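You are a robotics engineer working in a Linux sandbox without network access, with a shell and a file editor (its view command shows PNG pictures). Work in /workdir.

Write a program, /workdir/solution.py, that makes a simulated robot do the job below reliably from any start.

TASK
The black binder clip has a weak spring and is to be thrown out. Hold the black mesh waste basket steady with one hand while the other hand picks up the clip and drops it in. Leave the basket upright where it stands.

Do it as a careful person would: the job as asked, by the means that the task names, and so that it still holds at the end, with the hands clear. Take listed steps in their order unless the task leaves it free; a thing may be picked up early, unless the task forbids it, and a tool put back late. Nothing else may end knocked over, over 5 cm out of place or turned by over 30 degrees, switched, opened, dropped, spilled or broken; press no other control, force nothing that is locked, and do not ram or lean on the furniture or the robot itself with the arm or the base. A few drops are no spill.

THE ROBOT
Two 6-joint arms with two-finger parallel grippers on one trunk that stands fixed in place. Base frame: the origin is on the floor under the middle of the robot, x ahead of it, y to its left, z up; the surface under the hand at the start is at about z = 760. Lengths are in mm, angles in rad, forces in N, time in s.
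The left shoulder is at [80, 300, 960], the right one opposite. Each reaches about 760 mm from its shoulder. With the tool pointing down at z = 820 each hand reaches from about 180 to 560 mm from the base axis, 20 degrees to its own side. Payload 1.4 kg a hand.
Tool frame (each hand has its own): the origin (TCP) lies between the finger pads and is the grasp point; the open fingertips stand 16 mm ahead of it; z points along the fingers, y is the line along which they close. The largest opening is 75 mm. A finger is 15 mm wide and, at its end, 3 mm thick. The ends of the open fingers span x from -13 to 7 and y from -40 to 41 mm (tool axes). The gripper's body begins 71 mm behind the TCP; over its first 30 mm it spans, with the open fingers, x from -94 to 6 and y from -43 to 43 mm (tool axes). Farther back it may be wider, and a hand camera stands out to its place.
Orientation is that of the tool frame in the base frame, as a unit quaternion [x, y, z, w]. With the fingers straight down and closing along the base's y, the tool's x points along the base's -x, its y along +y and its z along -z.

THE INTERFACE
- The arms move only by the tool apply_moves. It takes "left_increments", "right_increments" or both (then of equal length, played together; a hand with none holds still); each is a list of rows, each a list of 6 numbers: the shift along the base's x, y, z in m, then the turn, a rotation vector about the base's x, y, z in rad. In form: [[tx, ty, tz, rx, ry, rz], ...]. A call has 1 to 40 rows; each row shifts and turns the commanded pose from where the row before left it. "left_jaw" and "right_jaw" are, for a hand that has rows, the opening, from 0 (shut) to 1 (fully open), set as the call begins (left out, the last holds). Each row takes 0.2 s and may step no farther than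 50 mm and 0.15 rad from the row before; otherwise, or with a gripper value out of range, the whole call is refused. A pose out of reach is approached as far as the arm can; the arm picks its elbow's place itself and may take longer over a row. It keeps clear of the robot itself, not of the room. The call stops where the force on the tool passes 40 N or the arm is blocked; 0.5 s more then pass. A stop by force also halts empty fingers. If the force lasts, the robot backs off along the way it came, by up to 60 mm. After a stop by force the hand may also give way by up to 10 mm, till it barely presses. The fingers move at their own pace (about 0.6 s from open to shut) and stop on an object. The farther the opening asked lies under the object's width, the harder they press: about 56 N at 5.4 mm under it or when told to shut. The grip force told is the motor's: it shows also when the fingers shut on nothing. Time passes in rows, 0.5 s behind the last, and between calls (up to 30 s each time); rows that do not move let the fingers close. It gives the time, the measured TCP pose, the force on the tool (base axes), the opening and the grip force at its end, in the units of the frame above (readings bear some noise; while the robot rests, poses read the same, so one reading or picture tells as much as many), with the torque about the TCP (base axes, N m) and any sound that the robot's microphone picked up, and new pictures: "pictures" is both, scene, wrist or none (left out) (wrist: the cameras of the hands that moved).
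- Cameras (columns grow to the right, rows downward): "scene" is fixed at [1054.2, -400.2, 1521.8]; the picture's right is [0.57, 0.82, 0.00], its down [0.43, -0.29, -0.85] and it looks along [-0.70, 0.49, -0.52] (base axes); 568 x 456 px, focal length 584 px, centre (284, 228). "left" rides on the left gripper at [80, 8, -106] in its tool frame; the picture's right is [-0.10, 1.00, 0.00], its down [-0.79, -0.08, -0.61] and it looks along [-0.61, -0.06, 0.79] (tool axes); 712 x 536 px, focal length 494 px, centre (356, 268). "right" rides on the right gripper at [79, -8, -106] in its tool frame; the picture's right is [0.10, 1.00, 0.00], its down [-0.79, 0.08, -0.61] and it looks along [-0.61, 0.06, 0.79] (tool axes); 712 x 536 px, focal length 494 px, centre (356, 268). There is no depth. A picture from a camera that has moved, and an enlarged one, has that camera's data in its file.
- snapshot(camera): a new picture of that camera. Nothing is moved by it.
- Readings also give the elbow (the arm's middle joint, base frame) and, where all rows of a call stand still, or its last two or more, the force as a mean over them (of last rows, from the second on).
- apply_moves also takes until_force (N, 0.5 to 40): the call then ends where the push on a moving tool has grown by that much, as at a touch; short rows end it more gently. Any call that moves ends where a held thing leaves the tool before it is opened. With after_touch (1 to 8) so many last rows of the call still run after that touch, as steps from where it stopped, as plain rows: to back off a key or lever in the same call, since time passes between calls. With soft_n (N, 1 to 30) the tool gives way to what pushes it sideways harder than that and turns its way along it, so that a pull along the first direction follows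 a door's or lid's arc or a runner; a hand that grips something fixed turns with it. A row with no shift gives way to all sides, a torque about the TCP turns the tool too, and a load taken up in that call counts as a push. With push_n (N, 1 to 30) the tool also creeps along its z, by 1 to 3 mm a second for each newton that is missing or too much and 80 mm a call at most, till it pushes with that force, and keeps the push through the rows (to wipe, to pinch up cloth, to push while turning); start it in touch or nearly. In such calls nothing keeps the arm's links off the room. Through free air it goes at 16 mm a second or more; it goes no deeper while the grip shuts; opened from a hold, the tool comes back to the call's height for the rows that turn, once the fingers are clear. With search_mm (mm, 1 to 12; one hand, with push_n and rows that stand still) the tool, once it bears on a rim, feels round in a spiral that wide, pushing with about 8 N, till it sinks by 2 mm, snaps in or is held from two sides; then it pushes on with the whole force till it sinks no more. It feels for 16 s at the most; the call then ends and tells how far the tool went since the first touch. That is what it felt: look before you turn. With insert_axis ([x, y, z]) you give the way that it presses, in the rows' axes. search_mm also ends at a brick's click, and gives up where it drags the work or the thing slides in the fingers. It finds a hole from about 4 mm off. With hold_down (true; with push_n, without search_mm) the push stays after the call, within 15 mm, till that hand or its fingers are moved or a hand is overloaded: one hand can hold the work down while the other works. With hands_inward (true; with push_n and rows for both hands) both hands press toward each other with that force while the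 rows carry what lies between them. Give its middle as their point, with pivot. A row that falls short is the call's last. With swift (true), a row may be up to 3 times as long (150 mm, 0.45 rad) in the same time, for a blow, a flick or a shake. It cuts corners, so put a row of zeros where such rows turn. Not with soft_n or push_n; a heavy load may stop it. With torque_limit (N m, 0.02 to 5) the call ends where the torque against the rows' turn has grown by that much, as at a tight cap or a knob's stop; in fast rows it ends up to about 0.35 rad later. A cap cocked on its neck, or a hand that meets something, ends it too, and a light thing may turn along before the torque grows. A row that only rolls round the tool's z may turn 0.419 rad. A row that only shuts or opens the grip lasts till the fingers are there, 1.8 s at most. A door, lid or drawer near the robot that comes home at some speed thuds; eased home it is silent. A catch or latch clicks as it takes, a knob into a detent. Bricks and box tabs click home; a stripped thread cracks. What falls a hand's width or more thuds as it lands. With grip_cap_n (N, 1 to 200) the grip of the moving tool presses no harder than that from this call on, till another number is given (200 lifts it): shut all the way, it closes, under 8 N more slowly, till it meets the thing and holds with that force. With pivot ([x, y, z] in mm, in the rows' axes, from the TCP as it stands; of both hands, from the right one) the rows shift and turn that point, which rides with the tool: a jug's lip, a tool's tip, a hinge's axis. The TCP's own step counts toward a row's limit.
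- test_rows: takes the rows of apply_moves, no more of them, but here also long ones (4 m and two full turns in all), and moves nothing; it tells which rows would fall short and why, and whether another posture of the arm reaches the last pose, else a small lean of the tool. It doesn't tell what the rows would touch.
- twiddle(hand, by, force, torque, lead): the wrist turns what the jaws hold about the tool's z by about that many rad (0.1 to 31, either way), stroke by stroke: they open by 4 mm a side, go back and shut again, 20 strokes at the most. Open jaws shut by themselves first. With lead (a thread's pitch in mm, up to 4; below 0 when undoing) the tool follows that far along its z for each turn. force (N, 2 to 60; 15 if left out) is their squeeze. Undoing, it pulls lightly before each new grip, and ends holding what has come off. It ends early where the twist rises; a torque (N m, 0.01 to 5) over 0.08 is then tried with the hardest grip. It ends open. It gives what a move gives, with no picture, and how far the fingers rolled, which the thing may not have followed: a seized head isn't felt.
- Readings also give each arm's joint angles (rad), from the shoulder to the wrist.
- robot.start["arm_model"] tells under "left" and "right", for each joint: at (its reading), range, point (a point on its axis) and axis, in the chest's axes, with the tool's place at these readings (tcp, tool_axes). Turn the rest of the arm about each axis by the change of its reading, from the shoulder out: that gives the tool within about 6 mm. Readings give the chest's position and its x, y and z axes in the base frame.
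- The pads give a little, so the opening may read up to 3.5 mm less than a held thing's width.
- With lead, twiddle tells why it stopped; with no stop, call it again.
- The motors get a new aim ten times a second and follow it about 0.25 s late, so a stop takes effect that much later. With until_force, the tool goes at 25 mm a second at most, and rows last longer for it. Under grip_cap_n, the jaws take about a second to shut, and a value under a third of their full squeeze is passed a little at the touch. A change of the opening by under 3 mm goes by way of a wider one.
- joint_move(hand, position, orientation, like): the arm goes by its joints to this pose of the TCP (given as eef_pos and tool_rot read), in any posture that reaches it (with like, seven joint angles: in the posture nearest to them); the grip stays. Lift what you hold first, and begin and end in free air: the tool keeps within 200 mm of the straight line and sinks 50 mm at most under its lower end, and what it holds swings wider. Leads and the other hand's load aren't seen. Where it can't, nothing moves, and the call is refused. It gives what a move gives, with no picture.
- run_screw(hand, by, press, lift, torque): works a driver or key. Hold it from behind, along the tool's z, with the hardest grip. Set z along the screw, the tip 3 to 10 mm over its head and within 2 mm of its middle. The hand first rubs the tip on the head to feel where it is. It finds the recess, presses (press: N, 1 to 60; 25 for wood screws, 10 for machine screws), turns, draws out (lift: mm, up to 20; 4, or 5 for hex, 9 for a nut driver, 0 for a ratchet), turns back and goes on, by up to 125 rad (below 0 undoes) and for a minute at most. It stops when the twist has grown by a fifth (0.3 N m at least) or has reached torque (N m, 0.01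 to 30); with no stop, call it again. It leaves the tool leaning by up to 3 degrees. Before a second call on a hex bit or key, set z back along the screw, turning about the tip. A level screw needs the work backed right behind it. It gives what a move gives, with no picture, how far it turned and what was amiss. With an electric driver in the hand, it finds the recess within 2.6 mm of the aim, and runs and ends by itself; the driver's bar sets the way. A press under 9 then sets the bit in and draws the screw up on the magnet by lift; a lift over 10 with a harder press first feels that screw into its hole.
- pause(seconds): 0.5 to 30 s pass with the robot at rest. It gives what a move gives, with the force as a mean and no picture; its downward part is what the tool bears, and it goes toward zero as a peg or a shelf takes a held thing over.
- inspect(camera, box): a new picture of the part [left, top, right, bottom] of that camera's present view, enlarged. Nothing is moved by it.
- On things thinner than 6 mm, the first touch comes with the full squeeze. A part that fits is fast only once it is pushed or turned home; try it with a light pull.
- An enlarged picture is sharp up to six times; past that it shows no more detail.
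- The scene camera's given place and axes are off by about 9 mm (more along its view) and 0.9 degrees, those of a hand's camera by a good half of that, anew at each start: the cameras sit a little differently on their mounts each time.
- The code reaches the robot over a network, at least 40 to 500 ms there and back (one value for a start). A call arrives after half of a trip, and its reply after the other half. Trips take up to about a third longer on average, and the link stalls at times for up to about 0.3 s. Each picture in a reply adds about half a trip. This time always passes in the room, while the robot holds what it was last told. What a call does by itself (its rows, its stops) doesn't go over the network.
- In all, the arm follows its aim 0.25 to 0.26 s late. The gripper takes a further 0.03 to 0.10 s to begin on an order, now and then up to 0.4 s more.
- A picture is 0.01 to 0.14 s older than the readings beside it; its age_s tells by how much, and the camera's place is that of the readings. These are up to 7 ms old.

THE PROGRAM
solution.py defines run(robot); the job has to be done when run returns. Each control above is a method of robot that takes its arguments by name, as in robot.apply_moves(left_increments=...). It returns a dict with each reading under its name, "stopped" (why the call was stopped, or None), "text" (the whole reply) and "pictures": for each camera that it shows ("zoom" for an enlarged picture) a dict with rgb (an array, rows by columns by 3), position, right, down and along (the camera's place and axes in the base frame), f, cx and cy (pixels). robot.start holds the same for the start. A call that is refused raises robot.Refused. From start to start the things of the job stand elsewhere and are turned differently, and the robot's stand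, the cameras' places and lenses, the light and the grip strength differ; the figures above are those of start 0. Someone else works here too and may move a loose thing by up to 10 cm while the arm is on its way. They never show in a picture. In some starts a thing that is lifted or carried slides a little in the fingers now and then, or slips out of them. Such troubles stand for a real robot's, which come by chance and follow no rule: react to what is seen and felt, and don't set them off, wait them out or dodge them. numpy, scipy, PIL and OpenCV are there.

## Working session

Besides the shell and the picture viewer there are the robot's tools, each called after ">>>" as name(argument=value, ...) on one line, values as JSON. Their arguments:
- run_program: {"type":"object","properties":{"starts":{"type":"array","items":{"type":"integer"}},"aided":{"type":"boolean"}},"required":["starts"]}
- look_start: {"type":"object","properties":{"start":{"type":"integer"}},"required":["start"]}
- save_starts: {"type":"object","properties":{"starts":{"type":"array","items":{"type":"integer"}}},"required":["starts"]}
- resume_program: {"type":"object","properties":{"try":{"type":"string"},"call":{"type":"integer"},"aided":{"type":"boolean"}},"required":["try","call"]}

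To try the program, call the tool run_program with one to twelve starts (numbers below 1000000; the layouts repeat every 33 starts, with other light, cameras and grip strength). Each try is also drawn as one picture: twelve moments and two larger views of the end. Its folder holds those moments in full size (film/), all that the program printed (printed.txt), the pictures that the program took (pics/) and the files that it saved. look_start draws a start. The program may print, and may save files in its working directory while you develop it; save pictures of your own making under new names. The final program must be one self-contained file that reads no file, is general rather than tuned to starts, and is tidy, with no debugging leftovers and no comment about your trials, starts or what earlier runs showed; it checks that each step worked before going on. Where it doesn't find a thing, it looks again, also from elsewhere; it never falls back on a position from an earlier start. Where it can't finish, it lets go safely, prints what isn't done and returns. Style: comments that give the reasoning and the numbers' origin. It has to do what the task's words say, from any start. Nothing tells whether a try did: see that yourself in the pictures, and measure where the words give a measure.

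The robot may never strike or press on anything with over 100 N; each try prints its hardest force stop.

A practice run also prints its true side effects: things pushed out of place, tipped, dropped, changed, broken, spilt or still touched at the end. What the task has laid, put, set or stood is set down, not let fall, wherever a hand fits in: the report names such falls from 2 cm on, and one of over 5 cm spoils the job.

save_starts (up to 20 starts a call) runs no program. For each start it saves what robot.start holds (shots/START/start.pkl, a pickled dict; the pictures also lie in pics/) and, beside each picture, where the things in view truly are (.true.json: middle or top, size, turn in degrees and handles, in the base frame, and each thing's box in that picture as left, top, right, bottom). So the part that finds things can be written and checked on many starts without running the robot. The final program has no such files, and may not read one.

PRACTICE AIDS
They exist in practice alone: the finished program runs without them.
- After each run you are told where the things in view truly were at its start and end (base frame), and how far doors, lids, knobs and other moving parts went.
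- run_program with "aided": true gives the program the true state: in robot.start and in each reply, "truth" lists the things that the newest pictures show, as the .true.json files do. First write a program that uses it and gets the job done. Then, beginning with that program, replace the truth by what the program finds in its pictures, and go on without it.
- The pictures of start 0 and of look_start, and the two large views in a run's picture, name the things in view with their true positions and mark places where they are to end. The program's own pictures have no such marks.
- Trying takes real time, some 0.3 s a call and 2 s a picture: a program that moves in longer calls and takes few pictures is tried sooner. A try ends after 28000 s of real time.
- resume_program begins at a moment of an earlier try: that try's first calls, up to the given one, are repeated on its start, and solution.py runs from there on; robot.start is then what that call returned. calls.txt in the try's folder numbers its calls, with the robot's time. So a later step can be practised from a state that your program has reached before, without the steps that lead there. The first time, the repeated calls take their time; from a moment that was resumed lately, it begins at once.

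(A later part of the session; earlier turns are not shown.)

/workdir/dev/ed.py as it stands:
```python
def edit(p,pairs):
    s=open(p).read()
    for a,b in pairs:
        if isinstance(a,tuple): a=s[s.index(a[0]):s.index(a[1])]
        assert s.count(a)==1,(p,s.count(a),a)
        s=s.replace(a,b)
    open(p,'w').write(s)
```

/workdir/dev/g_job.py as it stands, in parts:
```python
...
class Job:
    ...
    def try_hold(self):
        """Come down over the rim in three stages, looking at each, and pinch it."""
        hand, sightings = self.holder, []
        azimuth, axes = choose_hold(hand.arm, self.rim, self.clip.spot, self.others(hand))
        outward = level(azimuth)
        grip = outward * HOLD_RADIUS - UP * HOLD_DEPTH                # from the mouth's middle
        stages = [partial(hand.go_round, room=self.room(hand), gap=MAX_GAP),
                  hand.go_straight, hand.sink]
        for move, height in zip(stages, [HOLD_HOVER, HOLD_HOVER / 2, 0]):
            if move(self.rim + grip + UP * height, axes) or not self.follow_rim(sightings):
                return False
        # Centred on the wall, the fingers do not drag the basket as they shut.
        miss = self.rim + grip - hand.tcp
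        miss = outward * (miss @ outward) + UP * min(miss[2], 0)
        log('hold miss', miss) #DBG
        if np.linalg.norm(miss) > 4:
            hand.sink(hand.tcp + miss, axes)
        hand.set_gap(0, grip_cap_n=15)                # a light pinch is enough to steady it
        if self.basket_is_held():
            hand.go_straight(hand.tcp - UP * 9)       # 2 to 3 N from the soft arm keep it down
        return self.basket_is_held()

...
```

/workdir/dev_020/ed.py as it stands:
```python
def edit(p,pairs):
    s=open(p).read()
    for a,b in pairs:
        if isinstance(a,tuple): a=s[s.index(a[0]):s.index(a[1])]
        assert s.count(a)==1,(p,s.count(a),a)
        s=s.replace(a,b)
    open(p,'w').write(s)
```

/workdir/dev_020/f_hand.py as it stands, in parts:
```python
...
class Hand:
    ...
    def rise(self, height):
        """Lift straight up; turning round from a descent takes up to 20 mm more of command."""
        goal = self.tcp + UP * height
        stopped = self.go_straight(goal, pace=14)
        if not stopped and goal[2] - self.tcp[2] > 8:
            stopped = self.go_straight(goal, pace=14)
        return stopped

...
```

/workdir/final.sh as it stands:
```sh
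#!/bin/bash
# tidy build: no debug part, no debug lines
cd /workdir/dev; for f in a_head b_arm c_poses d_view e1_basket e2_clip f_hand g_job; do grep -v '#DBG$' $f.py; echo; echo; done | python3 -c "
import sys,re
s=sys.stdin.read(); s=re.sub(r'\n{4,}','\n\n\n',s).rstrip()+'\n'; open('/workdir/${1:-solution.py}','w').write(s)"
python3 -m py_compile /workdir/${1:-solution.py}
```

View /workdir/runs/025_start2039/fits.png

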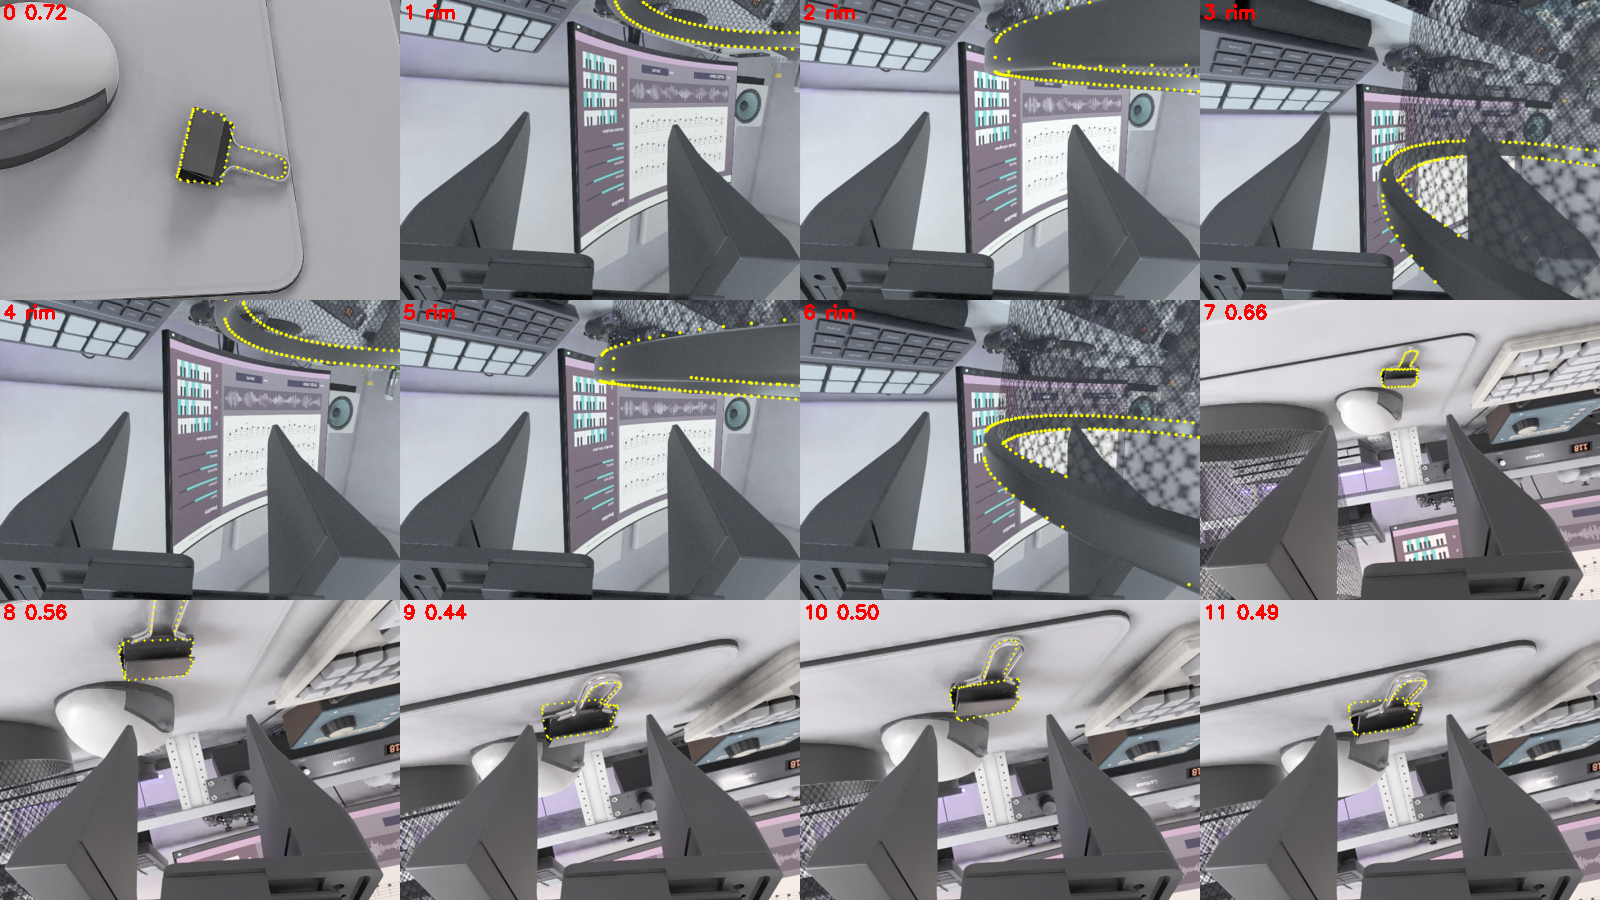

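```bash
cd /workdir && python3 - <<'E'
import glob,re,numpy as np
O=[]
for f in sorted(glob.glob('runs/*/log.txt')):
    rim=z=None
    for l in open(f):
        if l.startswith('rim ['): rim=[float(x) for x in re.search(r'\[(.*?)\]',l)[1].split()]
        if 'p_n=15' in l and rim and z: O.append((round(rim[2]-10-z),float(re.search(r'gap (\S+)',l)[1]),int(f.split('start')[1].split('/')[0])%33))
        m=re.search(r' r n=.*-> \[(.*?)\]',l)
        if m: z=float(m[1].split()[2])
print('too deep, gap, layout:',sorted(O))
E
python3 - <<'E'
import sys; sys.path.insert(0,'/workdir/dev')
from ed import edit
edit('/workdir/dev/g_job.py',[
('''        # Centred on the wall, the fingers do not drag the basket as they shut.
''','''        excess = (self.rim + grip - hand.tcp)[2]
        if excess > 7:               # so deep, the fingers' wide roots would meet the curved band
            hand.rise(excess)
        # Centred on the wall, the fingers do not drag the basket as they shut.
'''),
])
E
./b.sh
```

```text
too deep, gap, layout: [(-3, 6.1, 30), (-3, 8.5, 20), (-2, 7.0, 16), (-2, 10.3, 24), (-1, 6.1, 19), (-1, 7.3, 29), (-1, 8.1, 2), (-1, 8.4, 18), (-1, 8.8, 15), (-1, 9.6, 1), (0, 6.4, 9), (0, 6.7, 6), (0, 6.7, 10), (0, 6.8, 21), (0, 7.5, 13), (0, 10.3, 18), (0, 10.6, 22), (1, 6.3, 7), (1, 8.0, 3), (1, 8.3, 22), (1, 9.5, 8), (1, 10.3, 22), (2, 7.6, 6), (2, 8.2, 4), (2, 9.3, 27), (2, 9.6, 12), (3, 6.6, 25), (3, 7.5, 12), (4, 7.2, 26), (4, 7.4, 26), (6, 8.2, 23), (6, 8.4, 29), (8, 6.5, 15), (8, 8.4, 29), (9, 8.4, 19), (10, 6.8, 21), (10, 7.3, 19), (12, 5.6, 17), (12, 10.6, 5), (13, 13.6, 0), (14, 10.4, 8), (14, 10.9, 0), (14, 32.0, 26), (15, 6.4, 15), (15, 9.8, 26), (15, 10.3, 26), (15, 13.3, 0), (16, 7.4, 14), (17, 8.6, 14), (17, 9.0, 11), (18, 13.0, 28)]
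```

>>> run_program(starts=[2039,1049], aided=true)

```text
start 2039: the program ran to its end; ended at 81 s after 35 calls; force stops 0; side effects: none; picture: runs/026_start2039/film.png
truly, at the start (base frame, mm): waste paper basket middle [648.0, -31.0, 908.0], turned -135.0 degrees; binder clip middle [704.0, 220.0, 771.0], turned 26.0 degrees; track six pan knob middle [656.0, 393.0, 678.0], turned to 135.0 degrees (shut 0.0, open 270.0); top c piano key middle [568.0, 494.0, 645.0], turned to -0.0 degrees (shut 0.0, open 3.0); track three pan knob middle [679.0, 369.0, 678.0], turned to 135.0 degrees (shut 0.0, open 270.0); high b piano key middle [577.0, 515.0, 645.0], turned to -0.0 degrees (shut 0.0, open 3.0); console eject button middle [754.0, -272.0, 790.0], slid to -0.0 (shut 0.0, open 1.0); high a sharp piano key middle [611.0, 496.0, 652.0], turned to -0.0 degrees (shut 0.0, open 3.0); track two pan knob middle [701.0, 391.0, 678.0], turned to 135.0 degrees (shut 0.0, open 270.0); tempo dial middle [737.0, -439.0, 991.0], turned to 135.0 degrees (shut 0.0, open 270.0); high a piano key middle [595.0, 532.0, 645.0], turned to -0.0 degrees (shut 0.0, open 3.0); high g sharp piano key middle [629.0, 514.0, 652.0], turned to -0.0 degrees (shut 0.0, open 3.0); track one pan knob middle [724.0, 412.0, 678.0], turned to 135.0 degrees (shut 0.0, open 270.0); high g piano key middle [613.0, 549.0, 645.0], turned to -0.0 degrees (shut 0.0, open 3.0); high f sharp piano key middle [648.0, 532.0, 652.0], turned to -0.0 degrees (shut 0.0, open 3.0); mouse mat middle [694.0, 37.0, 761.0], turned -137.0 degrees
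truly, at the end (base frame, mm): waste paper basket middle [648.0, -28.0, 908.0], turned -136.0 degrees; binder clip middle [602.0, 31.0, 775.0], turned 39.0 degrees; drum click button middle [812.0, -322.0, 967.0], slid to -0.0 (shut 0.0, open 1.0); drum undo button middle [833.0, -299.0, 967.0], slid to -0.0 (shut 0.0, open 1.0); drum solo button middle [827.0, -335.0, 979.0], slid to -0.0 (shut 0.0, open 1.0); drum erase button middle [854.0, -276.0, 967.0], slid to -0.0 (shut 0.0, open 1.0); drum kit button middle [848.0, -312.0, 979.0], slid to -0.0 (shut 0.0, open 1.0); drum hold button middle [869.0, -289.0, 979.0], slid to -0.0 (shut 0.0, open 1.0); drum bass button middle [841.0, -348.0, 990.0], slid to -0.0 (shut 0.0, open 1.0); drum stop button middle [875.0, -253.0, 967.0], slid to -0.0 (shut 0.0, open 1.0); drum drums button middle [862.0, -325.0, 990.0], slid to -0.0 (shut 0.0, open 1.0); tempo dial middle [737.0, -439.0, 991.0], turned to 135.0 degrees (shut 0.0, open 270.0); drum tap button middle [890.0, -267.0, 979.0], slid to -0.0 (shut 0.0, open 1.0); drum shift button middle [883.0, -303.0, 990.0], slid to -0.0 (shut 0.0, open 1.0); drum record button middle [897.0, -231.0, 967.0], slid to -0.0 (shut 0.0, open 1.0); drum roll button middle [904.0, -280.0, 990.0], slid to -0.0 (shut 0.0, open 1.0)
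truly, parts that move: track six pan knob turns from 0 (shut) to 270 (open) degrees: 135 at the start, 135 to 135 on the way, 135 at the end; top c piano key turns from 0 (shut) to 3 (open) degrees: -0 at the start, -0 to -0 on the way, -0 at the end; track three pan knob turns from 0 (shut) to 270 (open) degrees: 135 at the start, 135 to 135 on the way, 135 at the end; high b piano key turns from 0 (shut) to 3 (open) degrees: -0 at the start, -0 to -0 on the way, -0 at the end; console eject button slides from 0 (shut) to 1 (open) mm: -0 at the start, -0 to -0 on the way, -0 at the end; high a sharp piano key turns from 0 (shut) to 3 (open) degrees: -0 at the start, -0 to -0 on the way, -0 at the end; track two pan knob turns from 0 (shut) to 270 (open) degrees: 135 at the start, 135 to 135 on the way, 135 at the end; tempo dial turns from 0 (shut) to 270 (open) degrees: 135 at the start, 135 to 135 on the way, 135 at the end
The clip is in the basket.

start 1049: the program ran to its end; ended at 76 s after 34 calls; force stops 0; side effects: none; picture: runs/026_start1049/film.png
truly, at the start (base frame, mm): waste paper basket middle [648.0, -31.0, 908.0], turned -135.0 degrees; binder clip middle [704.0, 220.0, 771.0], turned 26.0 degrees; console power button middle [694.0, -336.0, 790.0], slid to -0.0 (shut 0.0, open 1.0); track nine pan knob middle [633.0, 417.0, 678.0], turned to 135.0 degrees (shut 0.0, open 270.0); track six pan knob middle [656.0, 393.0, 678.0], turned to 135.0 degrees (shut 0.0, open 270.0); top c piano key middle [568.0, 494.0, 645.0], turned to -0.0 degrees (shut 0.0, open 3.0); track three pan knob middle [679.0, 369.0, 678.0], turned to 135.0 degrees (shut 0.0, open 270.0); track eight pan knob middle [656.0, 438.0, 678.0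], turned to 135.0 degrees (shut 0.0, open 270.0); track five pan knob middle [679.0, 415.0, 678.0], turned to 135.0 degrees (shut 0.0, open 270.0); high b piano key middle [577.0, 515.0, 645.0], turned to -0.0 degrees (shut 0.0, open 3.0); console eject button middle [754.0, -272.0, 790.0], slid to -0.0 (shut 0.0, open 1.0); high a sharp piano key middle [611.0, 496.0, 652.0], turned to -0.0 degrees (shut 0.0, open 3.0); track two pan knob middle [701.0, 391.0, 678.0], turned to 135.0 degrees (shut 0.0, open 270.0); tempo dial middle [737.0, -439.0, 991.0], turned to 135.0 degrees (shut 0.0, open 270.0); track seven pan knob middle [678.0, 460.0, 678.0], turned to 135.0 degrees (shut 0.0, open 270.0); high a piano key middle [595.0, 532.0, 645.0], turned to -0.0 degrees (shut 0.0, open 3.0)
truly, at the end (base frame, mm): waste paper basket middle [640.0, -29.0, 908.0], turned -130.0 degrees; binder clip middle [610.0, 28.0, 775.0], turned 38.0 degrees; drum click button middle [812.0, -322.0, 967.0], slid to -0.0 (shut 0.0, open 1.0); drum undo button middle [833.0, -299.0, 967.0], slid to -0.0 (shut 0.0, open 1.0); drum solo button middle [827.0, -335.0, 979.0], slid to -0.0 (shut 0.0, open 1.0); drum erase button middle [854.0, -276.0, 967.0], slid to -0.0 (shut 0.0, open 1.0); drum kit button middle [848.0, -312.0, 979.0], slid to -0.0 (shut 0.0, open 1.0); tempo dial middle [737.0, -439.0, 991.0], turned to 135.0 degrees (shut 0.0, open 270.0); drum bass button middle [841.0, -348.0, 990.0], slid to -0.0 (shut 0.0, open 1.0); drum hold button middle [869.0, -289.0, 979.0], slid to -0.0 (shut 0.0, open 1.0); drum stop button middle [875.0, -253.0, 967.0], slid to -0.0 (shut 0.0, open 1.0); drum drums button middle [862.0, -325.0, 990.0], slid to -0.0 (shut 0.0,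 open 1.0); drum tap button middle [890.0, -267.0, 979.0], slid to -0.0 (shut 0.0, open 1.0); drum shift button middle [883.0, -303.0, 990.0], slid to -0.0 (shut 0.0, open 1.0); drum record button middle [897.0, -231.0, 967.0], slid to -0.0 (shut 0.0, open 1.0); drum roll button middle [904.0, -280.0, 990.0], slid to -0.0 (shut 0.0, open 1.0)
truly, parts that move: console power button slides from 0 (shut) to 1 (open) mm: -0 at the start, -0 to -0 on the way, -0 at the end; track nine pan knob turns from 0 (shut) to 270 (open) degrees: 135 at the start, 135 to 135 on the way, 135 at the end; track six pan knob turns from 0 (shut) to 270 (open) degrees: 135 at the start, 135 to 135 on the way, 135 at the end; top c piano key turns from 0 (shut) to 3 (open) degrees: -0 at the start, -0 to -0 on the way, -0 at the end; track three pan knob turns from 0 (shut) to 270 (open) degrees: 135 at the start, 135 to 135 on the way, 135 at the end; track eight pan knob turns from 0 (shut) to 270 (open) degrees: 135 at the start, 135 to 135 on the way, 135 at the end; track five pan knob turns from 0 (shut) to 270 (open) degrees: 135 at the start, 135 to 135 on the way, 135 at the end; high b piano key turns from 0 (shut) to 3 (open) degrees: -0 at the start, -0 to -0 on the way, -0 at the end
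The clip is in the basket.
```

```bash
cd /workdir && cp good_023.py solution.py && for r in 026_start2039 026_start1049; do echo == $r; awk '/^grasp/{exit} {print}' runs/$r/log.txt | grep -v "TRUE binder\|TRUE computer\|res=wrist\|basket again" | tail -7 | cut -c1-175; done; for f in runs/013_start*/log.txt runs/012_start*/log.txt; do python3 - $f <<'E'
import sys,re
L=[l for l in open(sys.argv[1])]
i=[k for k,l in enumerate(L) if 'p_n=15' in l]
if i:
    o=[]
    for l in L[:i[0]+2]:
        m=re.search(r' r n=(\d+) d=\[(.*?)\].*-> \[(.*?)\] lag \[(.*?)\]',l)
        if m and 'wrist' not in l: o.append(f"d{float(m[2].split()[2]):.0f} z{float(m[3].split()[2]):.0f} l{float(m[4].split()[2]):.0f}")
    print(sys.argv[1][5:-8],' | '.join(o))
E
done
```

```text
== 026_start2039
rim [ 651.8  -26.5 1050.7] [-17.2  -6.7   5.9] 0.50 [-1.1  0.4]
  t=26.2 r n=8 d=[-18.6  -7.7 -39.9]  -> [ 649.9 -151.1 1025.2] lag [-0.6  0.4  5.6] gap 74.9 F [5.9 1.6 1.8]  
rim [ 648.2  -27.2 1050.7] [-3.6 -0.8 -0.1] 0.40 [0.2 0.5]
  t=31.8 r n=5 d=[ 0.   0.  15.5]  -> [ 650.1 -150.6 1037.5] lag [-0.8 -0.1  8.8] gap 74.9 F [-1.1 -2.  -2.5]  
hold miss [-0.1 -3.3  0. ]
  t=37.3 r n=3 d=[0. 0. 0.] p_n=15 jaw=0.0 -> [ 649.8 -151.7 1041.2] lag [-0.5  1.   5.1] gap 10.4 F [-1.5 -1.4  0.4]  
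  t=38.7 r n=4 d=[ 0.  0. -9.]  -> [ 649.4 -151.8 1040.6] lag [-0.1  1.1 -3.3] gap 10.4 F [4.6 0.7 2.8]  
== 026_start1049
right shift [ 5.8 -1.3  2. ]
rim [ 640.7  -22.3 1051.9] [ -7.7  15.5 -11.2] 0.54 [-0.6  0.6]
  t=25.9 r n=8 d=[-10.4  10.5 -41.7]  -> [ 627.8 -151.3 1040.5] lag [-1.   1.2  7.5] gap 75.0 F [5.7 1.3 1. ]  
rim [ 652.5  -28.5 1052. ] [11.8 -6.2  0. ] 0.53 [-1.1  0.6]
hold miss [-0.2 -1.9  0. ]
  t=35.5 r n=3 d=[0. 0. 0.] p_n=15 jaw=0.0 -> [ 628.8 -149.9 1043.6] lag [-2.  -0.2  4.4] gap 6.5 F [ 3.4  1.7 -0.1]  
  t=37.0 r n=4 d=[ 0.  0. -9.]  -> [ 629.7 -151.1 1042.1] lag [-2.9  1.  -3.1] gap 6.5 F [2.7 0.8 1.2]  
013_start111 d244 z1133 l-3 | d-32 z1095 l3 | d-48 z1050 l1 | d-3 z1045 l2 | d0 z1045 l2 | d-9 z1045 l-6
013_start116 d235 z1120 l-1 | d-35 z1082 l3 | d-45 z1036 l4 | d0 z1036 l4 | d62 z1103 l-1 | d-4 z1099 l-1 | d0 z1099 l-0 | d21 z1120 l-1 | d0 z1117 l2 | d-33 z1084 l3 | d-57 z1035 l-5 | d-8 z1023 l-2 | d0 z1023 l-1 | d75 z1097 l-0 | d1 z1098 l-0 | d-40 z1064 l-5 | d-34 z1020 l4 | d0 z1021 l3 | d-9 z1019 l-4
013_start37 d235 z1119 l0 | d-29 z1088 l2 | d-54 z1037 l-0 | d-3 z1033 l0 | d0 z1034 l-1 | d-9 z1032 l-8
013_start44 d229 z1115 l-1 | d-42 z1078 l-6 | d-43 z1024 l5 | d0 z1025 l3 | d-9 z1025 l-5
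013_start47 d241 z1128 l-3 | d-56 z1079 l-10 | d-41 z1022 l6 | d0 z1024 l5 | d-9 z1023 l-4
013_start49 d240 z1125 l-1 | d-35 z1088 l2 | d-50 z1039 l1 | d0 z1039 l1 | d-9 z1038 l-7
013_start52 d72 z1107 l-1 | d-42 z1066 l-2 | d-29 z1033 l2 | d0 z1033 l2 | d-9 z1032 l-6
013_start56 d229 z1115 l-1 | d-42 z1070 l3 | d-30 z1040 l2 | d0 z1040 l2 | d-9 z1040 l-7
013_start62 d236 z1122 l-1 | d-46 z1071 l4 | d-29 z1042 l3 | d0 z1044 l2 | d-9 z1042 l-5
013_start74 d221 z1110 l-4 | d-40 z1074 l-9 | d-33 z1025 l7 | d0 z1026 l7 | d-9 z1025 l-2
013_start81 d229 z1116 l-3 | d-45 z1074 l-6 | d-37 z1026 l4 | d0 z1030 l1 | d-9 z1028 l-6
013_start87 d237 z1122 l-0 | d-33 z1085 l3 | d-38 z1046 l4 | d-5 z1041 l4 | d0 z1042 l3 | d-9 z1041 l-5
012_start10 d235 z1122 l-1 | d-46 z1074 l1 | d-40 z1034 l2 | d-4 z1029 l1 | d0 z1030 l1 | d-9 z1028 l-6
012_start20 d248 z1136 l-2 | d-44 z1086 l4 | d-45 z1042 l2 | d-3 z1039 l2 | d0 z1040 l2 | d-9 z1039 l-6
012_start27 d248 z1135 l-2 | d-46 z1082 l5 | d-36 z1046 l5 | d0 z1046 l5 | d-9 z1045 l-4
012_start28 d243 z1128 l-1 | d-53 z1079 l-5 | d-48 z1023 l2 | d0 z1022 l3 | d-9 z1022 l-6
012_start6 d228 z1116 l-4 | d-26 z1081 l5 | d-32 z1049 l5 | d0 z1050 l4 | d-9 z1049 l-4
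012_start9 d83 z1119 l-1 | d-58 z1058 l2 | d-17 z1041 l1 | d-5 z1037 l1 | d0 z1037 l0 | d-9 z1036 l-8
```

```bash
cd /workdir && ./final.sh && awk 'length>100' solution.py; grep -c "DBG\|dbg_\|INFO" solution.py; md5sum solution.py; diff good_023.py solution.py; cp solution.py good_027.py
```

```text
0
f3842a2e8749931e1a0dbab312fcd772  solution.py
1079a1080,1082
>         excess = (self.rim + grip - hand.tcp)[2]
>         if excess > 7:               # so deep, the fingers' wide roots would meet the curved band
>             hand.rise(excess)
```

>>> run_program(starts=[2046,2047,2048,2049,2050,2051,2052,2053,2054,2055,2056,2072])

```text
start 2046: the program ran to its end; ended at 72 s after 33 calls; force stops 0; side effects: none; picture: runs/027_start2046/film.png
truly, at the start (base frame, mm): waste paper basket middle [573.0, -105.0, 908.0], turned -135.0 degrees; binder clip middle [630.0, 152.0, 771.0], turned 142.0 degrees; track nine pan knob middle [598.0, 382.0, 678.0], turned to 135.0 degrees (shut 0.0, open 270.0); track six pan knob middle [621.0, 358.0, 678.0], turned to 135.0 degrees (shut 0.0, open 270.0); top c piano key middle [533.0, 459.0, 645.0], turned to -0.0 degrees (shut 0.0, open 3.0); track three pan knob middle [644.0, 334.0, 678.0], turned to 135.0 degrees (shut 0.0, open 270.0); track five pan knob middle [643.0, 379.0, 678.0], turned to 135.0 degrees (shut 0.0, open 270.0); high b piano key middle [542.0, 480.0, 645.0], turned to -0.0 degrees (shut 0.0, open 3.0); high a sharp piano key middle [575.0, 460.0, 652.0], turned to -0.0 degrees (shut 0.0, open 3.0); track two pan knob middle [666.0, 355.0, 678.0], turned to 135.0 degrees (shut 0.0, open 270.0); high a piano key middle [560.0, 497.0, 645.0], turned to -0.0 degrees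 (shut 0.0, open 3.0); high g sharp piano key middle [594.0, 478.0, 652.0], turned to -0.0 degrees (shut 0.0, open 3.0); tempo dial middle [702.0, -474.0, 991.0], turned to 135.0 degrees (shut 0.0, open 270.0); track one pan knob middle [688.0, 377.0, 678.0], turned to 135.0 degrees (shut 0.0, open 270.0); mouse mat middle [619.0, -37.0, 761.0], turned -137.0 degrees; high g piano key middle [577.0, 514.0, 645.0], turned to -0.0 degrees (shut 0.0, open 3.0)
truly, at the end (base frame, mm): waste paper basket middle [574.0, -102.0, 908.0], turned -137.0 degrees; binder clip middle [533.0, -79.0, 775.0], turned 85.0 degrees; tempo dial middle [702.0, -474.0, 991.0], turned to 135.0 degrees (shut 0.0, open 270.0); drum click button middle [777.0, -357.0, 967.0], slid to -0.0 (shut 0.0, open 1.0); drum solo button middle [791.0, -370.0, 979.0], slid to -0.0 (shut 0.0, open 1.0); drum undo button middle [798.0, -334.0, 967.0], slid to -0.0 (shut 0.0, open 1.0); drum kit button middle [812.0, -347.0, 979.0], slid to -0.0 (shut 0.0, open 1.0); drum bass button middle [806.0, -383.0, 990.0], slid to -0.0 (shut 0.0, open 1.0); drum erase button middle [819.0, -311.0, 967.0], slid to -0.0 (shut 0.0, open 1.0); drum drums button middle [827.0, -361.0, 990.0], slid to -0.0 (shut 0.0, open 1.0); drum pad seven middle [772.0, -478.0, 1013.0], slid to -0.0 (shut 0.0, open 1.0); drum hold button middle [833.0, -325.0, 979.0], slid to -0.0 (shut 0.0, open 1.0); drum pad eight middle [745.0, -507.0, 1013.0], slid to -0.0 (shut 0.0, open 1.0); drum pad six middle [799.0, -449.0, 1013.0], slid to -0.0 (shut 0.0, open 1.0); drum stop button middle [840.0, -289.0, 967.0], slid to -0.0 (shut 0.0, open 1.0); drum pad five middle [826.0, -419.0, 1013.0], slid to -0.0 (shut 0.0, open 1.0)
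truly, parts that move: track nine pan knob turns from 0 (shut) to 270 (open) degrees: 135 at the start, 135 to 135 on the way, 135 at the end; track six pan knob turns from 0 (shut) to 270 (open) degrees: 135 at the start, 135 to 135 on the way, 135 at the end; top c piano key turns from 0 (shut) to 3 (open) degrees: -0 at the start, -0 to -0 on the way, -0 at the end; track three pan knob turns from 0 (shut) to 270 (open) degrees: 135 at the start, 135 to 135 on the way, 135 at the end; track five pan knob turns from 0 (shut) to 270 (open) degrees: 135 at the start, 135 to 135 on the way, 135 at the end; high b piano key turns from 0 (shut) to 3 (open) degrees: -0 at the start, -0 to -0 on the way, -0 at the end; high a sharp piano key turns from 0 (shut) to 3 (open) degrees: -0 at the start, -0 to -0 on the way, -0 at the end; track two pan knob turns from 0 (shut) to 270 (open) degrees: 135 at the start, 135 to 135 on the way, 135 at the end
The clip is in the basket.

start 2047: the program ran to its end; ended at 73 s after 32 calls; force stops 0; side effects: none; picture: runs/027_start2047/film.png
truly, at the start (base frame, mm): waste paper basket middle [486.0, -193.0, 908.0], turned -135.0 degrees; binder clip middle [564.0, 83.0, 771.0], turned -135.0 degrees; track nine pan knob middle [598.0, 382.0, 678.0], turned to 135.0 degrees (shut 0.0, open 270.0); console power button middle [658.0, -371.0, 790.0], slid to -0.0 (shut 0.0, open 1.0); track six pan knob middle [621.0, 358.0, 678.0], turned to 135.0 degrees (shut 0.0, open 270.0); top c piano key middle [533.0, 459.0, 645.0], turned to -0.0 degrees (shut 0.0, open 3.0); track eight pan knob middle [620.0, 403.0, 678.0], turned to 135.0 degrees (shut 0.0, open 270.0); track three pan knob middle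 [644.0, 334.0, 678.0], turned to 135.0 degrees (shut 0.0, open 270.0); track five pan knob middle [643.0, 379.0, 678.0], turned to 135.0 degrees (shut 0.0, open 270.0); high b piano key middle [542.0, 480.0, 645.0], turned to -0.0 degrees (shut 0.0, open 3.0); high a sharp piano key middle [575.0, 460.0, 652.0], turned to -0.0 degrees (shut 0.0, open 3.0); track seven pan knob middle [643.0, 424.0, 678.0], turned to 135.0 degrees (shut 0.0, open 270.0); track two pan knob middle [666.0, 355.0, 678.0], turned to 135.0 degrees (shut 0.0, open 270.0); high a piano key middle [560.0, 497.0, 645.0], turned to -0.0 degrees (shut 0.0, open 3.0); mouse mat middle [532.0, -124.0, 761.0], turned -137.0 degrees; high g sharp piano key middle [594.0, 478.0, 652.0], turned to -0.0 degrees (shut 0.0, open 3.0)
truly, at the end (base frame, mm): waste paper basket middle [488.0, -190.0, 908.0], turned -132.0 degrees; binder clip middle [514.0, -191.0, 775.0], turned -133.0 degrees; tempo dial middle [702.0, -474.0, 991.0], turned to 135.0 degrees (shut 0.0, open 270.0); drum click button middle [777.0, -357.0, 967.0], slid to -0.0 (shut 0.0, open 1.0); drum pad eight middle [745.0, -507.0, 1013.0], slid to -0.0 (shut 0.0, open 1.0); drum solo button middle [791.0, -370.0, 979.0], slid to -0.0 (shut 0.0, open 1.0); drum pad seven middle [772.0, -478.0, 1013.0], slid to -0.0 (shut 0.0, open 1.0); mouse mat middle [532.0, -124.0, 761.0], turned -137.0 degrees; drum undo button middle [798.0, -334.0, 967.0], slid to -0.0 (shut 0.0, open 1.0); drum bass button middle [806.0, -383.0, 990.0], slid to -0.0 (shut 0.0, open 1.0); drum pad six middle [799.0, -449.0, 1013.0], slid to -0.0 (shut 0.0, open 1.0); right mouse button middle [616.0, -87.0, 788.0], slid to -0.0 (shut 0.0, open 1.0); computer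 mouse middle [593.0, -54.0, 784.0], turned -122.0 degrees; drum pad sixteen middle [768.0, -529.0, 1032.0], slid to -0.0 (shut 0.0, open 1.0); drum kit button middle [812.0, -347.0, 979.0], slid to -0.0 (shut 0.0, open 1.0); drum pad fifteen middle [796.0, -500.0, 1032.0], slid to -0.0 (shut 0.0, open 1.0)
truly, parts that move: track nine pan knob turns from 0 (shut) to 270 (open) degrees: 135 at the start, 135 to 135 on the way, 135 at the end; console power button slides from 0 (shut) to 1 (open) mm: -0 at the start, -0 to -0 on the way, -0 at the end; track six pan knob turns from 0 (shut) to 270 (open) degrees: 135 at the start, 135 to 135 on the way, 135 at the end; top c piano key turns from 0 (shut) to 3 (open) degrees: -0 at the start, -0 to -0 on the way, -0 at the end; track eight pan knob turns from 0 (shut) to 270 (open) degrees: 135 at the start, 135 to 135 on the way, 135 at the end; track three pan knob turns from 0 (shut) to 270 (open) degrees: 135 at the start, 135 to 135 on the way, 135 at the end; track five pan knob turns from 0 (shut) to 270 (open) degrees: 135 at the start, 135 to 135 on the way, 135 at the end; high b piano key turns from 0 (shut) to 3 (open) degrees: -0 at the start, -0 to -0 on the way, -0 at the end
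The clip is in the basket.

start 2048: the program ran to its end; ended at 106 s after 49 calls; force stops 0; side effects: none; picture: runs/027_start2048/film.png
truly, at the start (base frame, mm): waste paper basket middle [472.0, -133.0, 908.0], turned -135.0 degrees; binder clip middle [545.0, 125.0, 771.0], turned 140.0 degrees; track nine pan knob middle [633.0, 346.0, 678.0], turned to 135.0 degrees (shut 0.0, open 270.0); top c piano key middle [568.0, 424.0, 645.0], turned to -0.0 degrees (shut 0.0, open 3.0); track six pan knob middle [656.0, 322.0, 678.0], turned to 135.0 degrees (shut 0.0, open 270.0); high b piano key middle [577.0, 445.0, 645.0], turned to -0.0 degrees (shut 0.0, open 3.0); track eight pan knob middle [656.0, 368.0, 678.0], turned to 135.0 degrees (shut 0.0, open 270.0); mouse mat middle [518.0, -64.0, 761.0], turned -137.0 degrees; high a sharp piano key middle [611.0, 425.0, 652.0], turned to -0.0 degrees (shut 0.0, open 3.0); track three pan knob middle [679.0, 299.0, 678.0], turned to 135.0 degrees (shut 0.0, open 270.0); high a piano key middle [595.0, 461.0, 645.0], turned to -0.0 degrees (shut 0.0, open 3.0); track five pan knob middle [679.0, 344.0, 678.0], turned to 135.0 degrees (shut 0.0, open 270.0); computer mouse middle [580.0, 6.0, 784.0], turned -122.0 degrees; high g sharp piano key middle [629.0, 443.0, 652.0], turned to -0.0 degrees (shut 0.0, open 3.0); track seven pan knob middle [678.0, 389.0, 678.0], turned to 135.0 degrees (shut 0.0, open 270.0); track two pan knob middle [701.0, 320.0, 678.0], turned to 135.0 degrees (shut 0.0, open 270.0)
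truly, at the end (base frame, mm): waste paper basket middle [479.0, -129.0, 908.0], turned -140.0 degrees; binder clip middle [439.0, -117.0, 792.0], turned -144.0 degrees; tempo dial middle [737.0, -510.0, 991.0], turned to 135.0 degrees (shut 0.0, open 270.0); mouse mat middle [518.0, -64.0, 761.0], turned -137.0 degrees; drum click button middle [812.0, -392.0, 967.0], slid to -0.0 (shut 0.0, open 1.0); computer mouse middle [580.0, 6.0, 784.0], turned -122.0 degrees; right mouse button middle [603.0, -27.0, 788.0], slid to -0.0 (shut 0.0, open 1.0); mouse wheel middle [610.0, -15.0, 789.0], turned to -0.0 degrees (shut 0.0, open 360.0); drum undo button middle [833.0, -370.0, 967.0], slid to -0.0 (shut 0.0, open 1.0); drum solo button middle [827.0, -406.0, 979.0], slid to -0.0 (shut 0.0, open 1.0); left mouse button middle [617.0, -4.0, 788.0], slid to -0.0 (shut 0.0, open 1.0); drum kit button middle [848.0, -383.0, 979.0], slid to -0.0 (shut 0.0, open 1.0); drum bass button middle [841.0, -419.0, 990.0], slid to -0.0 (shut 0.0, open 1.0); drum erase button middle [854.0, -347.0, 967.0], slid to -0.0 (shut 0.0, open 1.0)
truly, parts that move: track nine pan knob turns from 0 (shut) to 270 (open) degrees: 135 at the start, 135 to 135 on the way, 135 at the end; top c piano key turns from 0 (shut) to 3 (open) degrees: -0 at the start, -0 to -0 on the way, -0 at the end; track six pan knob turns from 0 (shut) to 270 (open) degrees: 135 at the start, 135 to 135 on the way, 135 at the end; high b piano key turns from 0 (shut) to 3 (open) degrees: -0 at the start, -0 to -0 on the way, -0 at the end; track eight pan knob turns from 0 (shut) to 270 (open) degrees: 135 at the start, 135 to 135 on the way, 135 at the end; high a sharp piano key turns from 0 (shut) to 3 (open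) degrees: -0 at the start, -0 to -0 on the way, -0 at the end; track three pan knob turns from 0 (shut) to 270 (open) degrees: 135 at the start, 135 to 135 on the way, 135 at the end; high a piano key turns from 0 (shut) to 3 (open) degrees: -0 at the start, -0 to -0 on the way, -0 at the end
The clip is in the basket.

start 2049: the program ran to its end; ended at 82 s after 34 calls; force stops 0; side effects: none; picture: runs/027_start2049/film.png
truly, at the start (base frame, mm): waste paper basket middle [530.0, 119.0, 908.0], turned -90.0 degrees; binder clip middle [397.0, 346.0, 771.0], turned -5.0 degrees; computer mouse middle [507.0, 293.0, 784.0], turned -77.0 degrees; left mouse button middle [541.0, 312.0, 788.0], slid to -0.0 (shut 0.0, open 1.0); mouse wheel middle [544.0, 299.0, 789.0], turned to 0.0 degrees (shut 0.0, open 360.0); right mouse button middle [547.0, 286.0, 788.0], slid to -0.0 (shut 0.0, open 1.0); mouse mat middle [514.0, 200.0, 761.0], turned -92.0 degrees
truly, at the end (base frame, mm): waste paper basket middle [531.0, 117.0, 908.0], turned -90.0 degrees; binder clip middle [548.0, 99.0, 775.0], turned -125.0 degrees; right mouse button middle [547.0, 286.0, 788.0], slid to -0.0 (shut 0.0, open 1.0); mouse wheel middle [544.0, 299.0, 789.0], turned to 0.0 degrees (shut 0.0, open 360.0); computer mouse middle [507.0, 293.0, 784.0], turned -77.0 degrees; mouse mat middle [514.0, 200.0, 761.0], turned -92.0 degrees; left mouse button middle [541.0, 312.0, 788.0], slid to -0.0 (shut 0.0, open 1.0); tempo dial middle [882.0, 161.0, 991.0], turned to 135.0 degrees (shut 0.0, open 270.0); drum click button middle [852.0, 297.0, 967.0], slid to -0.0 (shut 0.0, open 1.0)
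truly, parts that move: left mouse button slides from 0 (shut) to 1 (open) mm: -0 at the start, -0 to -0 on the way, -0 at the end; mouse wheel turns from 0 (shut) to 360 (open) degrees: 0 at the start, 0 to 0 on the way, 0 at the end; right mouse button slides from 0 (shut) to 1 (open) mm: -0 at the start, -0 to -0 on the way, -0 at the end; tempo dial turns from 0 (shut) to 270 (open) degrees: 135 at the start, 135 to 135 on the way, 135 at the end; drum pad eight slides from 0 (shut) to 1 (open) mm: -0 at the start, -0 to -0 on the way, -0 at the end; drum click button slides from 0 (shut) to 1 (open) mm: -0 at the start, -0 to -0 on the way, -0 at the end; drum pad seven slides from 0 (shut) to 1 (open) mm: -0 at the start, -0 to -0 on the way, -0 at the end; drum pad sixteen slides from 0 (shut) to 1 (open) mm: -0 at the start, -0 to -0 on the way, -0 at the end
The clip is in the basket.

start 2050: the program ran to its end; ended at 77 s after 33 calls; force stops 0; side effects: none; picture: runs/027_start2050/film.png
truly, at the start (base frame, mm): waste paper basket middle [445.0, -163.0, 908.0], turned -135.0 degrees; binder clip middle [561.0, 88.0, 771.0], turned -136.0 degrees; console power button middle [623.0, -336.0, 790.0], slid to -0.0 (shut 0.0, open 1.0); track six pan knob middle [586.0, 393.0, 678.0], turned to 135.0 degrees (shut 0.0, open 270.0); track three pan knob middle [608.0, 369.0, 678.0], turned to 135.0 degrees (shut 0.0, open 270.0); tempo dial middle [667.0, -439.0, 991.0], turned to 135.0 degrees (shut 0.0, open 270.0); top c piano key middle [497.0, 494.0, 645.0], turned to -0.0 degrees (shut 0.0, open 3.0); track two pan knob middle [631.0, 391.0, 678.0], turned to 135.0 degrees (shut 0.0, open 270.0); high a sharp piano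 key middle [540.0, 496.0, 652.0], turned to -0.0 degrees (shut 0.0, open 3.0); high b piano key middle [506.0, 515.0, 645.0], turned to -0.0 degrees (shut 0.0, open 3.0); keyboard right key middle [722.0, 290.0, 778.0], slid to -0.0 (shut 0.0, open 3.0); console eject button middle [683.0, -272.0, 790.0], slid to -0.0 (shut 0.0, open 1.0); high g sharp piano key middle [559.0, 514.0, 652.0], turned to -0.0 degrees (shut 0.0, open 3.0); high a piano key middle [524.0, 532.0, 645.0], turned to -0.0 degrees (shut 0.0, open 3.0); mouse mat middle [491.0, -94.0, 761.0], turned -137.0 degrees; drum pad eight middle [710.0, -472.0, 1013.0], slid to -0.0 (shut 0.0, open 1.0)
truly, at the end (base frame, mm): waste paper basket middle [441.0, -159.0, 908.0], turned -128.0 degrees; binder clip middle [493.0, -197.0, 775.0], turned -141.0 degrees; tempo dial middle [667.0, -439.0, 991.0], turned to 135.0 degrees (shut 0.0, open 270.0); drum pad eight middle [710.0, -472.0, 1013.0], slid to -0.0 (shut 0.0, open 1.0); drum click button middle [742.0, -322.0, 967.0], slid to -0.0 (shut 0.0, open 1.0); drum pad seven middle [737.0, -443.0, 1013.0], slid to -0.0 (shut 0.0, open 1.0); drum solo button middle [756.0, -335.0, 979.0], slid to -0.0 (shut 0.0, open 1.0); drum undo button middle [763.0, -299.0, 967.0], slid to -0.0 (shut 0.0, open 1.0); drum bass button middle [770.0, -348.0, 990.0], slid to -0.0 (shut 0.0, open 1.0); drum pad six middle [764.0, -413.0, 1013.0], slid to -0.0 (shut 0.0, open 1.0); drum pad sixteen middle [733.0, -494.0, 1032.0], slid to -0.0 (shut 0.0, open 1.0); drum kit button middle [777.0, -312.0, 979.0], slid to -0.0 (shut 0.0, open 1.0); drum pad fifteen middle [760.0, -464.0, 1032.0], slid to -0.0 (shut 0.0, open 1.0); mouse mat middle [490.0, -95.0,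 761.0], turned -136.0 degrees; drum drums button middle [791.0, -325.0, 990.0], slid to -0.0 (shut 0.0, open 1.0); foam wedge middle [731.0, -413.0, 963.0], turned -133.0 degrees
truly, parts that move: console power button slides from 0 (shut) to 1 (open) mm: -0 at the start, -0 to -0 on the way, -0 at the end; track six pan knob turns from 0 (shut) to 270 (open) degrees: 135 at the start, 135 to 135 on the way, 135 at the end; track three pan knob turns from 0 (shut) to 270 (open) degrees: 135 at the start, 135 to 135 on the way, 135 at the end; tempo dial turns from 0 (shut) to 270 (open) degrees: 135 at the start, 135 to 135 on the way, 135 at the end; top c piano key turns from 0 (shut) to 3 (open) degrees: -0 at the start, -0 to -0 on the way, -0 at the end; track two pan knob turns from 0 (shut) to 270 (open) degrees: 135 at the start, 135 to 135 on the way, 135 at the end; high a sharp piano key turns from 0 (shut) to 3 (open) degrees: -0 at the start, -0 to -0 on the way, -0 at the end; high b piano key turns from 0 (shut) to 3 (open) degrees: -0 at the start, -0 to -0 on the way, -0 at the end
The clip is in the basket.

start 2051: the program ran to its end; ended at 98 s after 39 calls; force stops 0; side effects: none; picture: runs/027_start2051/film.png
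truly, at the start (base frame, mm): waste paper basket middle [581.0, -27.0, 908.0], turned -135.0 degrees; binder clip middle [622.0, 205.0, 771.0], turned -50.0 degrees; console power button middle [623.0, -336.0, 790.0], slid to -0.0 (shut 0.0, open 1.0); track nine pan knob middle [563.0, 417.0, 678.0], turned to 135.0 degrees (shut 0.0, open 270.0); track six pan knob middle [586.0, 393.0, 678.0], turned to 135.0 degrees (shut 0.0, open 270.0); console eject button middle [683.0, -272.0, 790.0], slid to -0.0 (shut 0.0, open 1.0); track three pan knob middle [608.0, 369.0, 678.0], turned to 135.0 degrees (shut 0.0, open 270.0); track eight pan knob middle [585.0, 438.0, 678.0], turned to 135.0 degrees (shut 0.0, open 270.0); track five pan knob middle [608.0, 415.0, 678.0], turned to 135.0 degrees (shut 0.0, open 270.0); top c piano key middle [497.0, 494.0, 645.0], turned to -0.0 degrees (shut 0.0, open 3.0); track two pan knob middle [631.0, 391.0, 678.0], turned to 135.0 degrees (shut 0.0, open 270.0); track seven pan knob middle [607.0, 460.0, 678.0], turned to 135.0 degrees (shut 0.0, open 270.0); high a sharp piano key middle [540.0, 496.0, 652.0], turned to -0.0 degrees (shut 0.0, open 3.0); track four pan knob middle [630.0, 436.0, 678.0], turned to 135.0 degrees (shut 0.0, open 270.0); high b piano key middle [506.0, 515.0, 645.0], turned to -0.0 degrees (shut 0.0, open 3.0); drum click button middle [742.0, -322.0, 967.0], slid to -0.0 (shut 0.0, open 1.0)
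truly, at the end (base frame, mm): waste paper basket middle [581.0, -26.0, 908.0], turned -136.0 degrees; binder clip middle [600.0, -5.0, 775.0], turned -72.0 degrees; drum click button middle [742.0, -322.0, 967.0], slid to -0.0 (shut 0.0, open 1.0); drum undo button middle [763.0, -299.0, 967.0], slid to -0.0 (shut 0.0, open 1.0); drum solo button middle [756.0, -335.0, 979.0], slid to -0.0 (shut 0.0, open 1.0); drum erase button middle [784.0, -276.0, 967.0], slid to -0.0 (shut 0.0, open 1.0); drum kit button middle [777.0, -312.0, 979.0], slid to -0.0 (shut 0.0, open 1.0); drum hold button middle [798.0, -289.0, 979.0], slid to -0.0 (shut 0.0, open 1.0); drum stop button middle [805.0, -253.0, 967.0], slid to -0.0 (shut 0.0, open 1.0); drum bass button middle [770.0, -348.0, 990.0], slid to -0.0 (shut 0.0, open 1.0); drum drums button middle [791.0, -325.0, 990.0], slid to -0.0 (shut 0.0, open 1.0); drum tap button middle [819.0, -267.0, 979.0], slid to -0.0 (shut 0.0, open 1.0); drum shift button middle [812.0, -303.0, 990.0], slid to -0.0 (shut 0.0, open 1.0); drum record button middle [826.0, -231.0, 967.0], slid to -0.0 (shut 0.0, open 1.0); drum roll button middle [833.0, -280.0, 990.0], slid to -0.0 (shut 0.0, open 1.0); drum swing button middle [840.0, -244.0, 979.0], slid to -0.0 (shut 0.0, open 1.0)
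truly, parts that move: console power button slides from 0 (shut) to 1 (open) mm: -0 at the start, -0 to -0 on the way, -0 at the end; track nine pan knob turns from 0 (shut) to 270 (open) degrees: 135 at the start, 135 to 135 on the way, 135 at the end; track six pan knob turns from 0 (shut) to 270 (open) degrees: 135 at the start, 135 to 135 on the way, 135 at the end; console eject button slides from 0 (shut) to 1 (open) mm: -0 at the start, -0 to -0 on the way, -0 at the end; track three pan knob turns from 0 (shut) to 270 (open) degrees: 135 at the start, 135 to 135 on the way, 135 at the end; track eight pan knob turns from 0 (shut) to 270 (open) degrees: 135 at the start, 135 to 135 on the way, 135 at the end; track five pan knob turns from 0 (shut) to 270 (open) degrees: 135 at the start, 135 to 135 on the way, 135 at the end; top c piano key turns from 0 (shut) to 3 (open) degrees: -0 at the start, -0 to -0 on the way, -0 at the end
The clip is in the basket.

start 2052: the program ran to its end; ended at 80 s after 37 calls; force stops 0; side effects: none; picture: runs/027_start2052/film.png
truly, at the start (base frame, mm): waste paper basket middle [581.0, -98.0, 908.0], turned -135.0 degrees; binder clip middle [659.0, 178.0, 771.0], turned -135.0 degrees; track nine pan knob middle [633.0, 417.0, 678.0], turned to 135.0 degrees (shut 0.0, open 270.0); track six pan knob middle [656.0, 393.0, 678.0], turned to 135.0 degrees (shut 0.0, open 270.0); top c piano key middle [568.0, 494.0, 645.0], turned to -0.0 degrees (shut 0.0, open 3.0); track three pan knob middle [679.0, 369.0, 678.0], turned to 135.0 degrees (shut 0.0, open 270.0); track eight pan knob middle [656.0, 438.0, 678.0], turned to 135.0 degrees (shut 0.0, open 270.0); track five pan knob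 middle [679.0, 415.0, 678.0], turned to 135.0 degrees (shut 0.0, open 270.0); high b piano key middle [577.0, 515.0, 645.0], turned to -0.0 degrees (shut 0.0, open 3.0); high a sharp piano key middle [611.0, 496.0, 652.0], turned to -0.0 degrees (shut 0.0, open 3.0); mouse mat middle [627.0, -29.0, 761.0], turned -137.0 degrees; track two pan knob middle [701.0, 391.0, 678.0], turned to 135.0 degrees (shut 0.0, open 270.0); tempo dial middle [737.0, -439.0, 991.0], turned to 135.0 degrees (shut 0.0, open 270.0); track seven pan knob middle [678.0, 460.0, 678.0], turned to 135.0 degrees (shut 0.0, open 270.0); high a piano key middle [595.0, 532.0, 645.0], turned to -0.0 degrees (shut 0.0, open 3.0); track four pan knob middle [701.0, 436.0, 678.0], turned to 135.0 degrees (shut 0.0, open 270.0)
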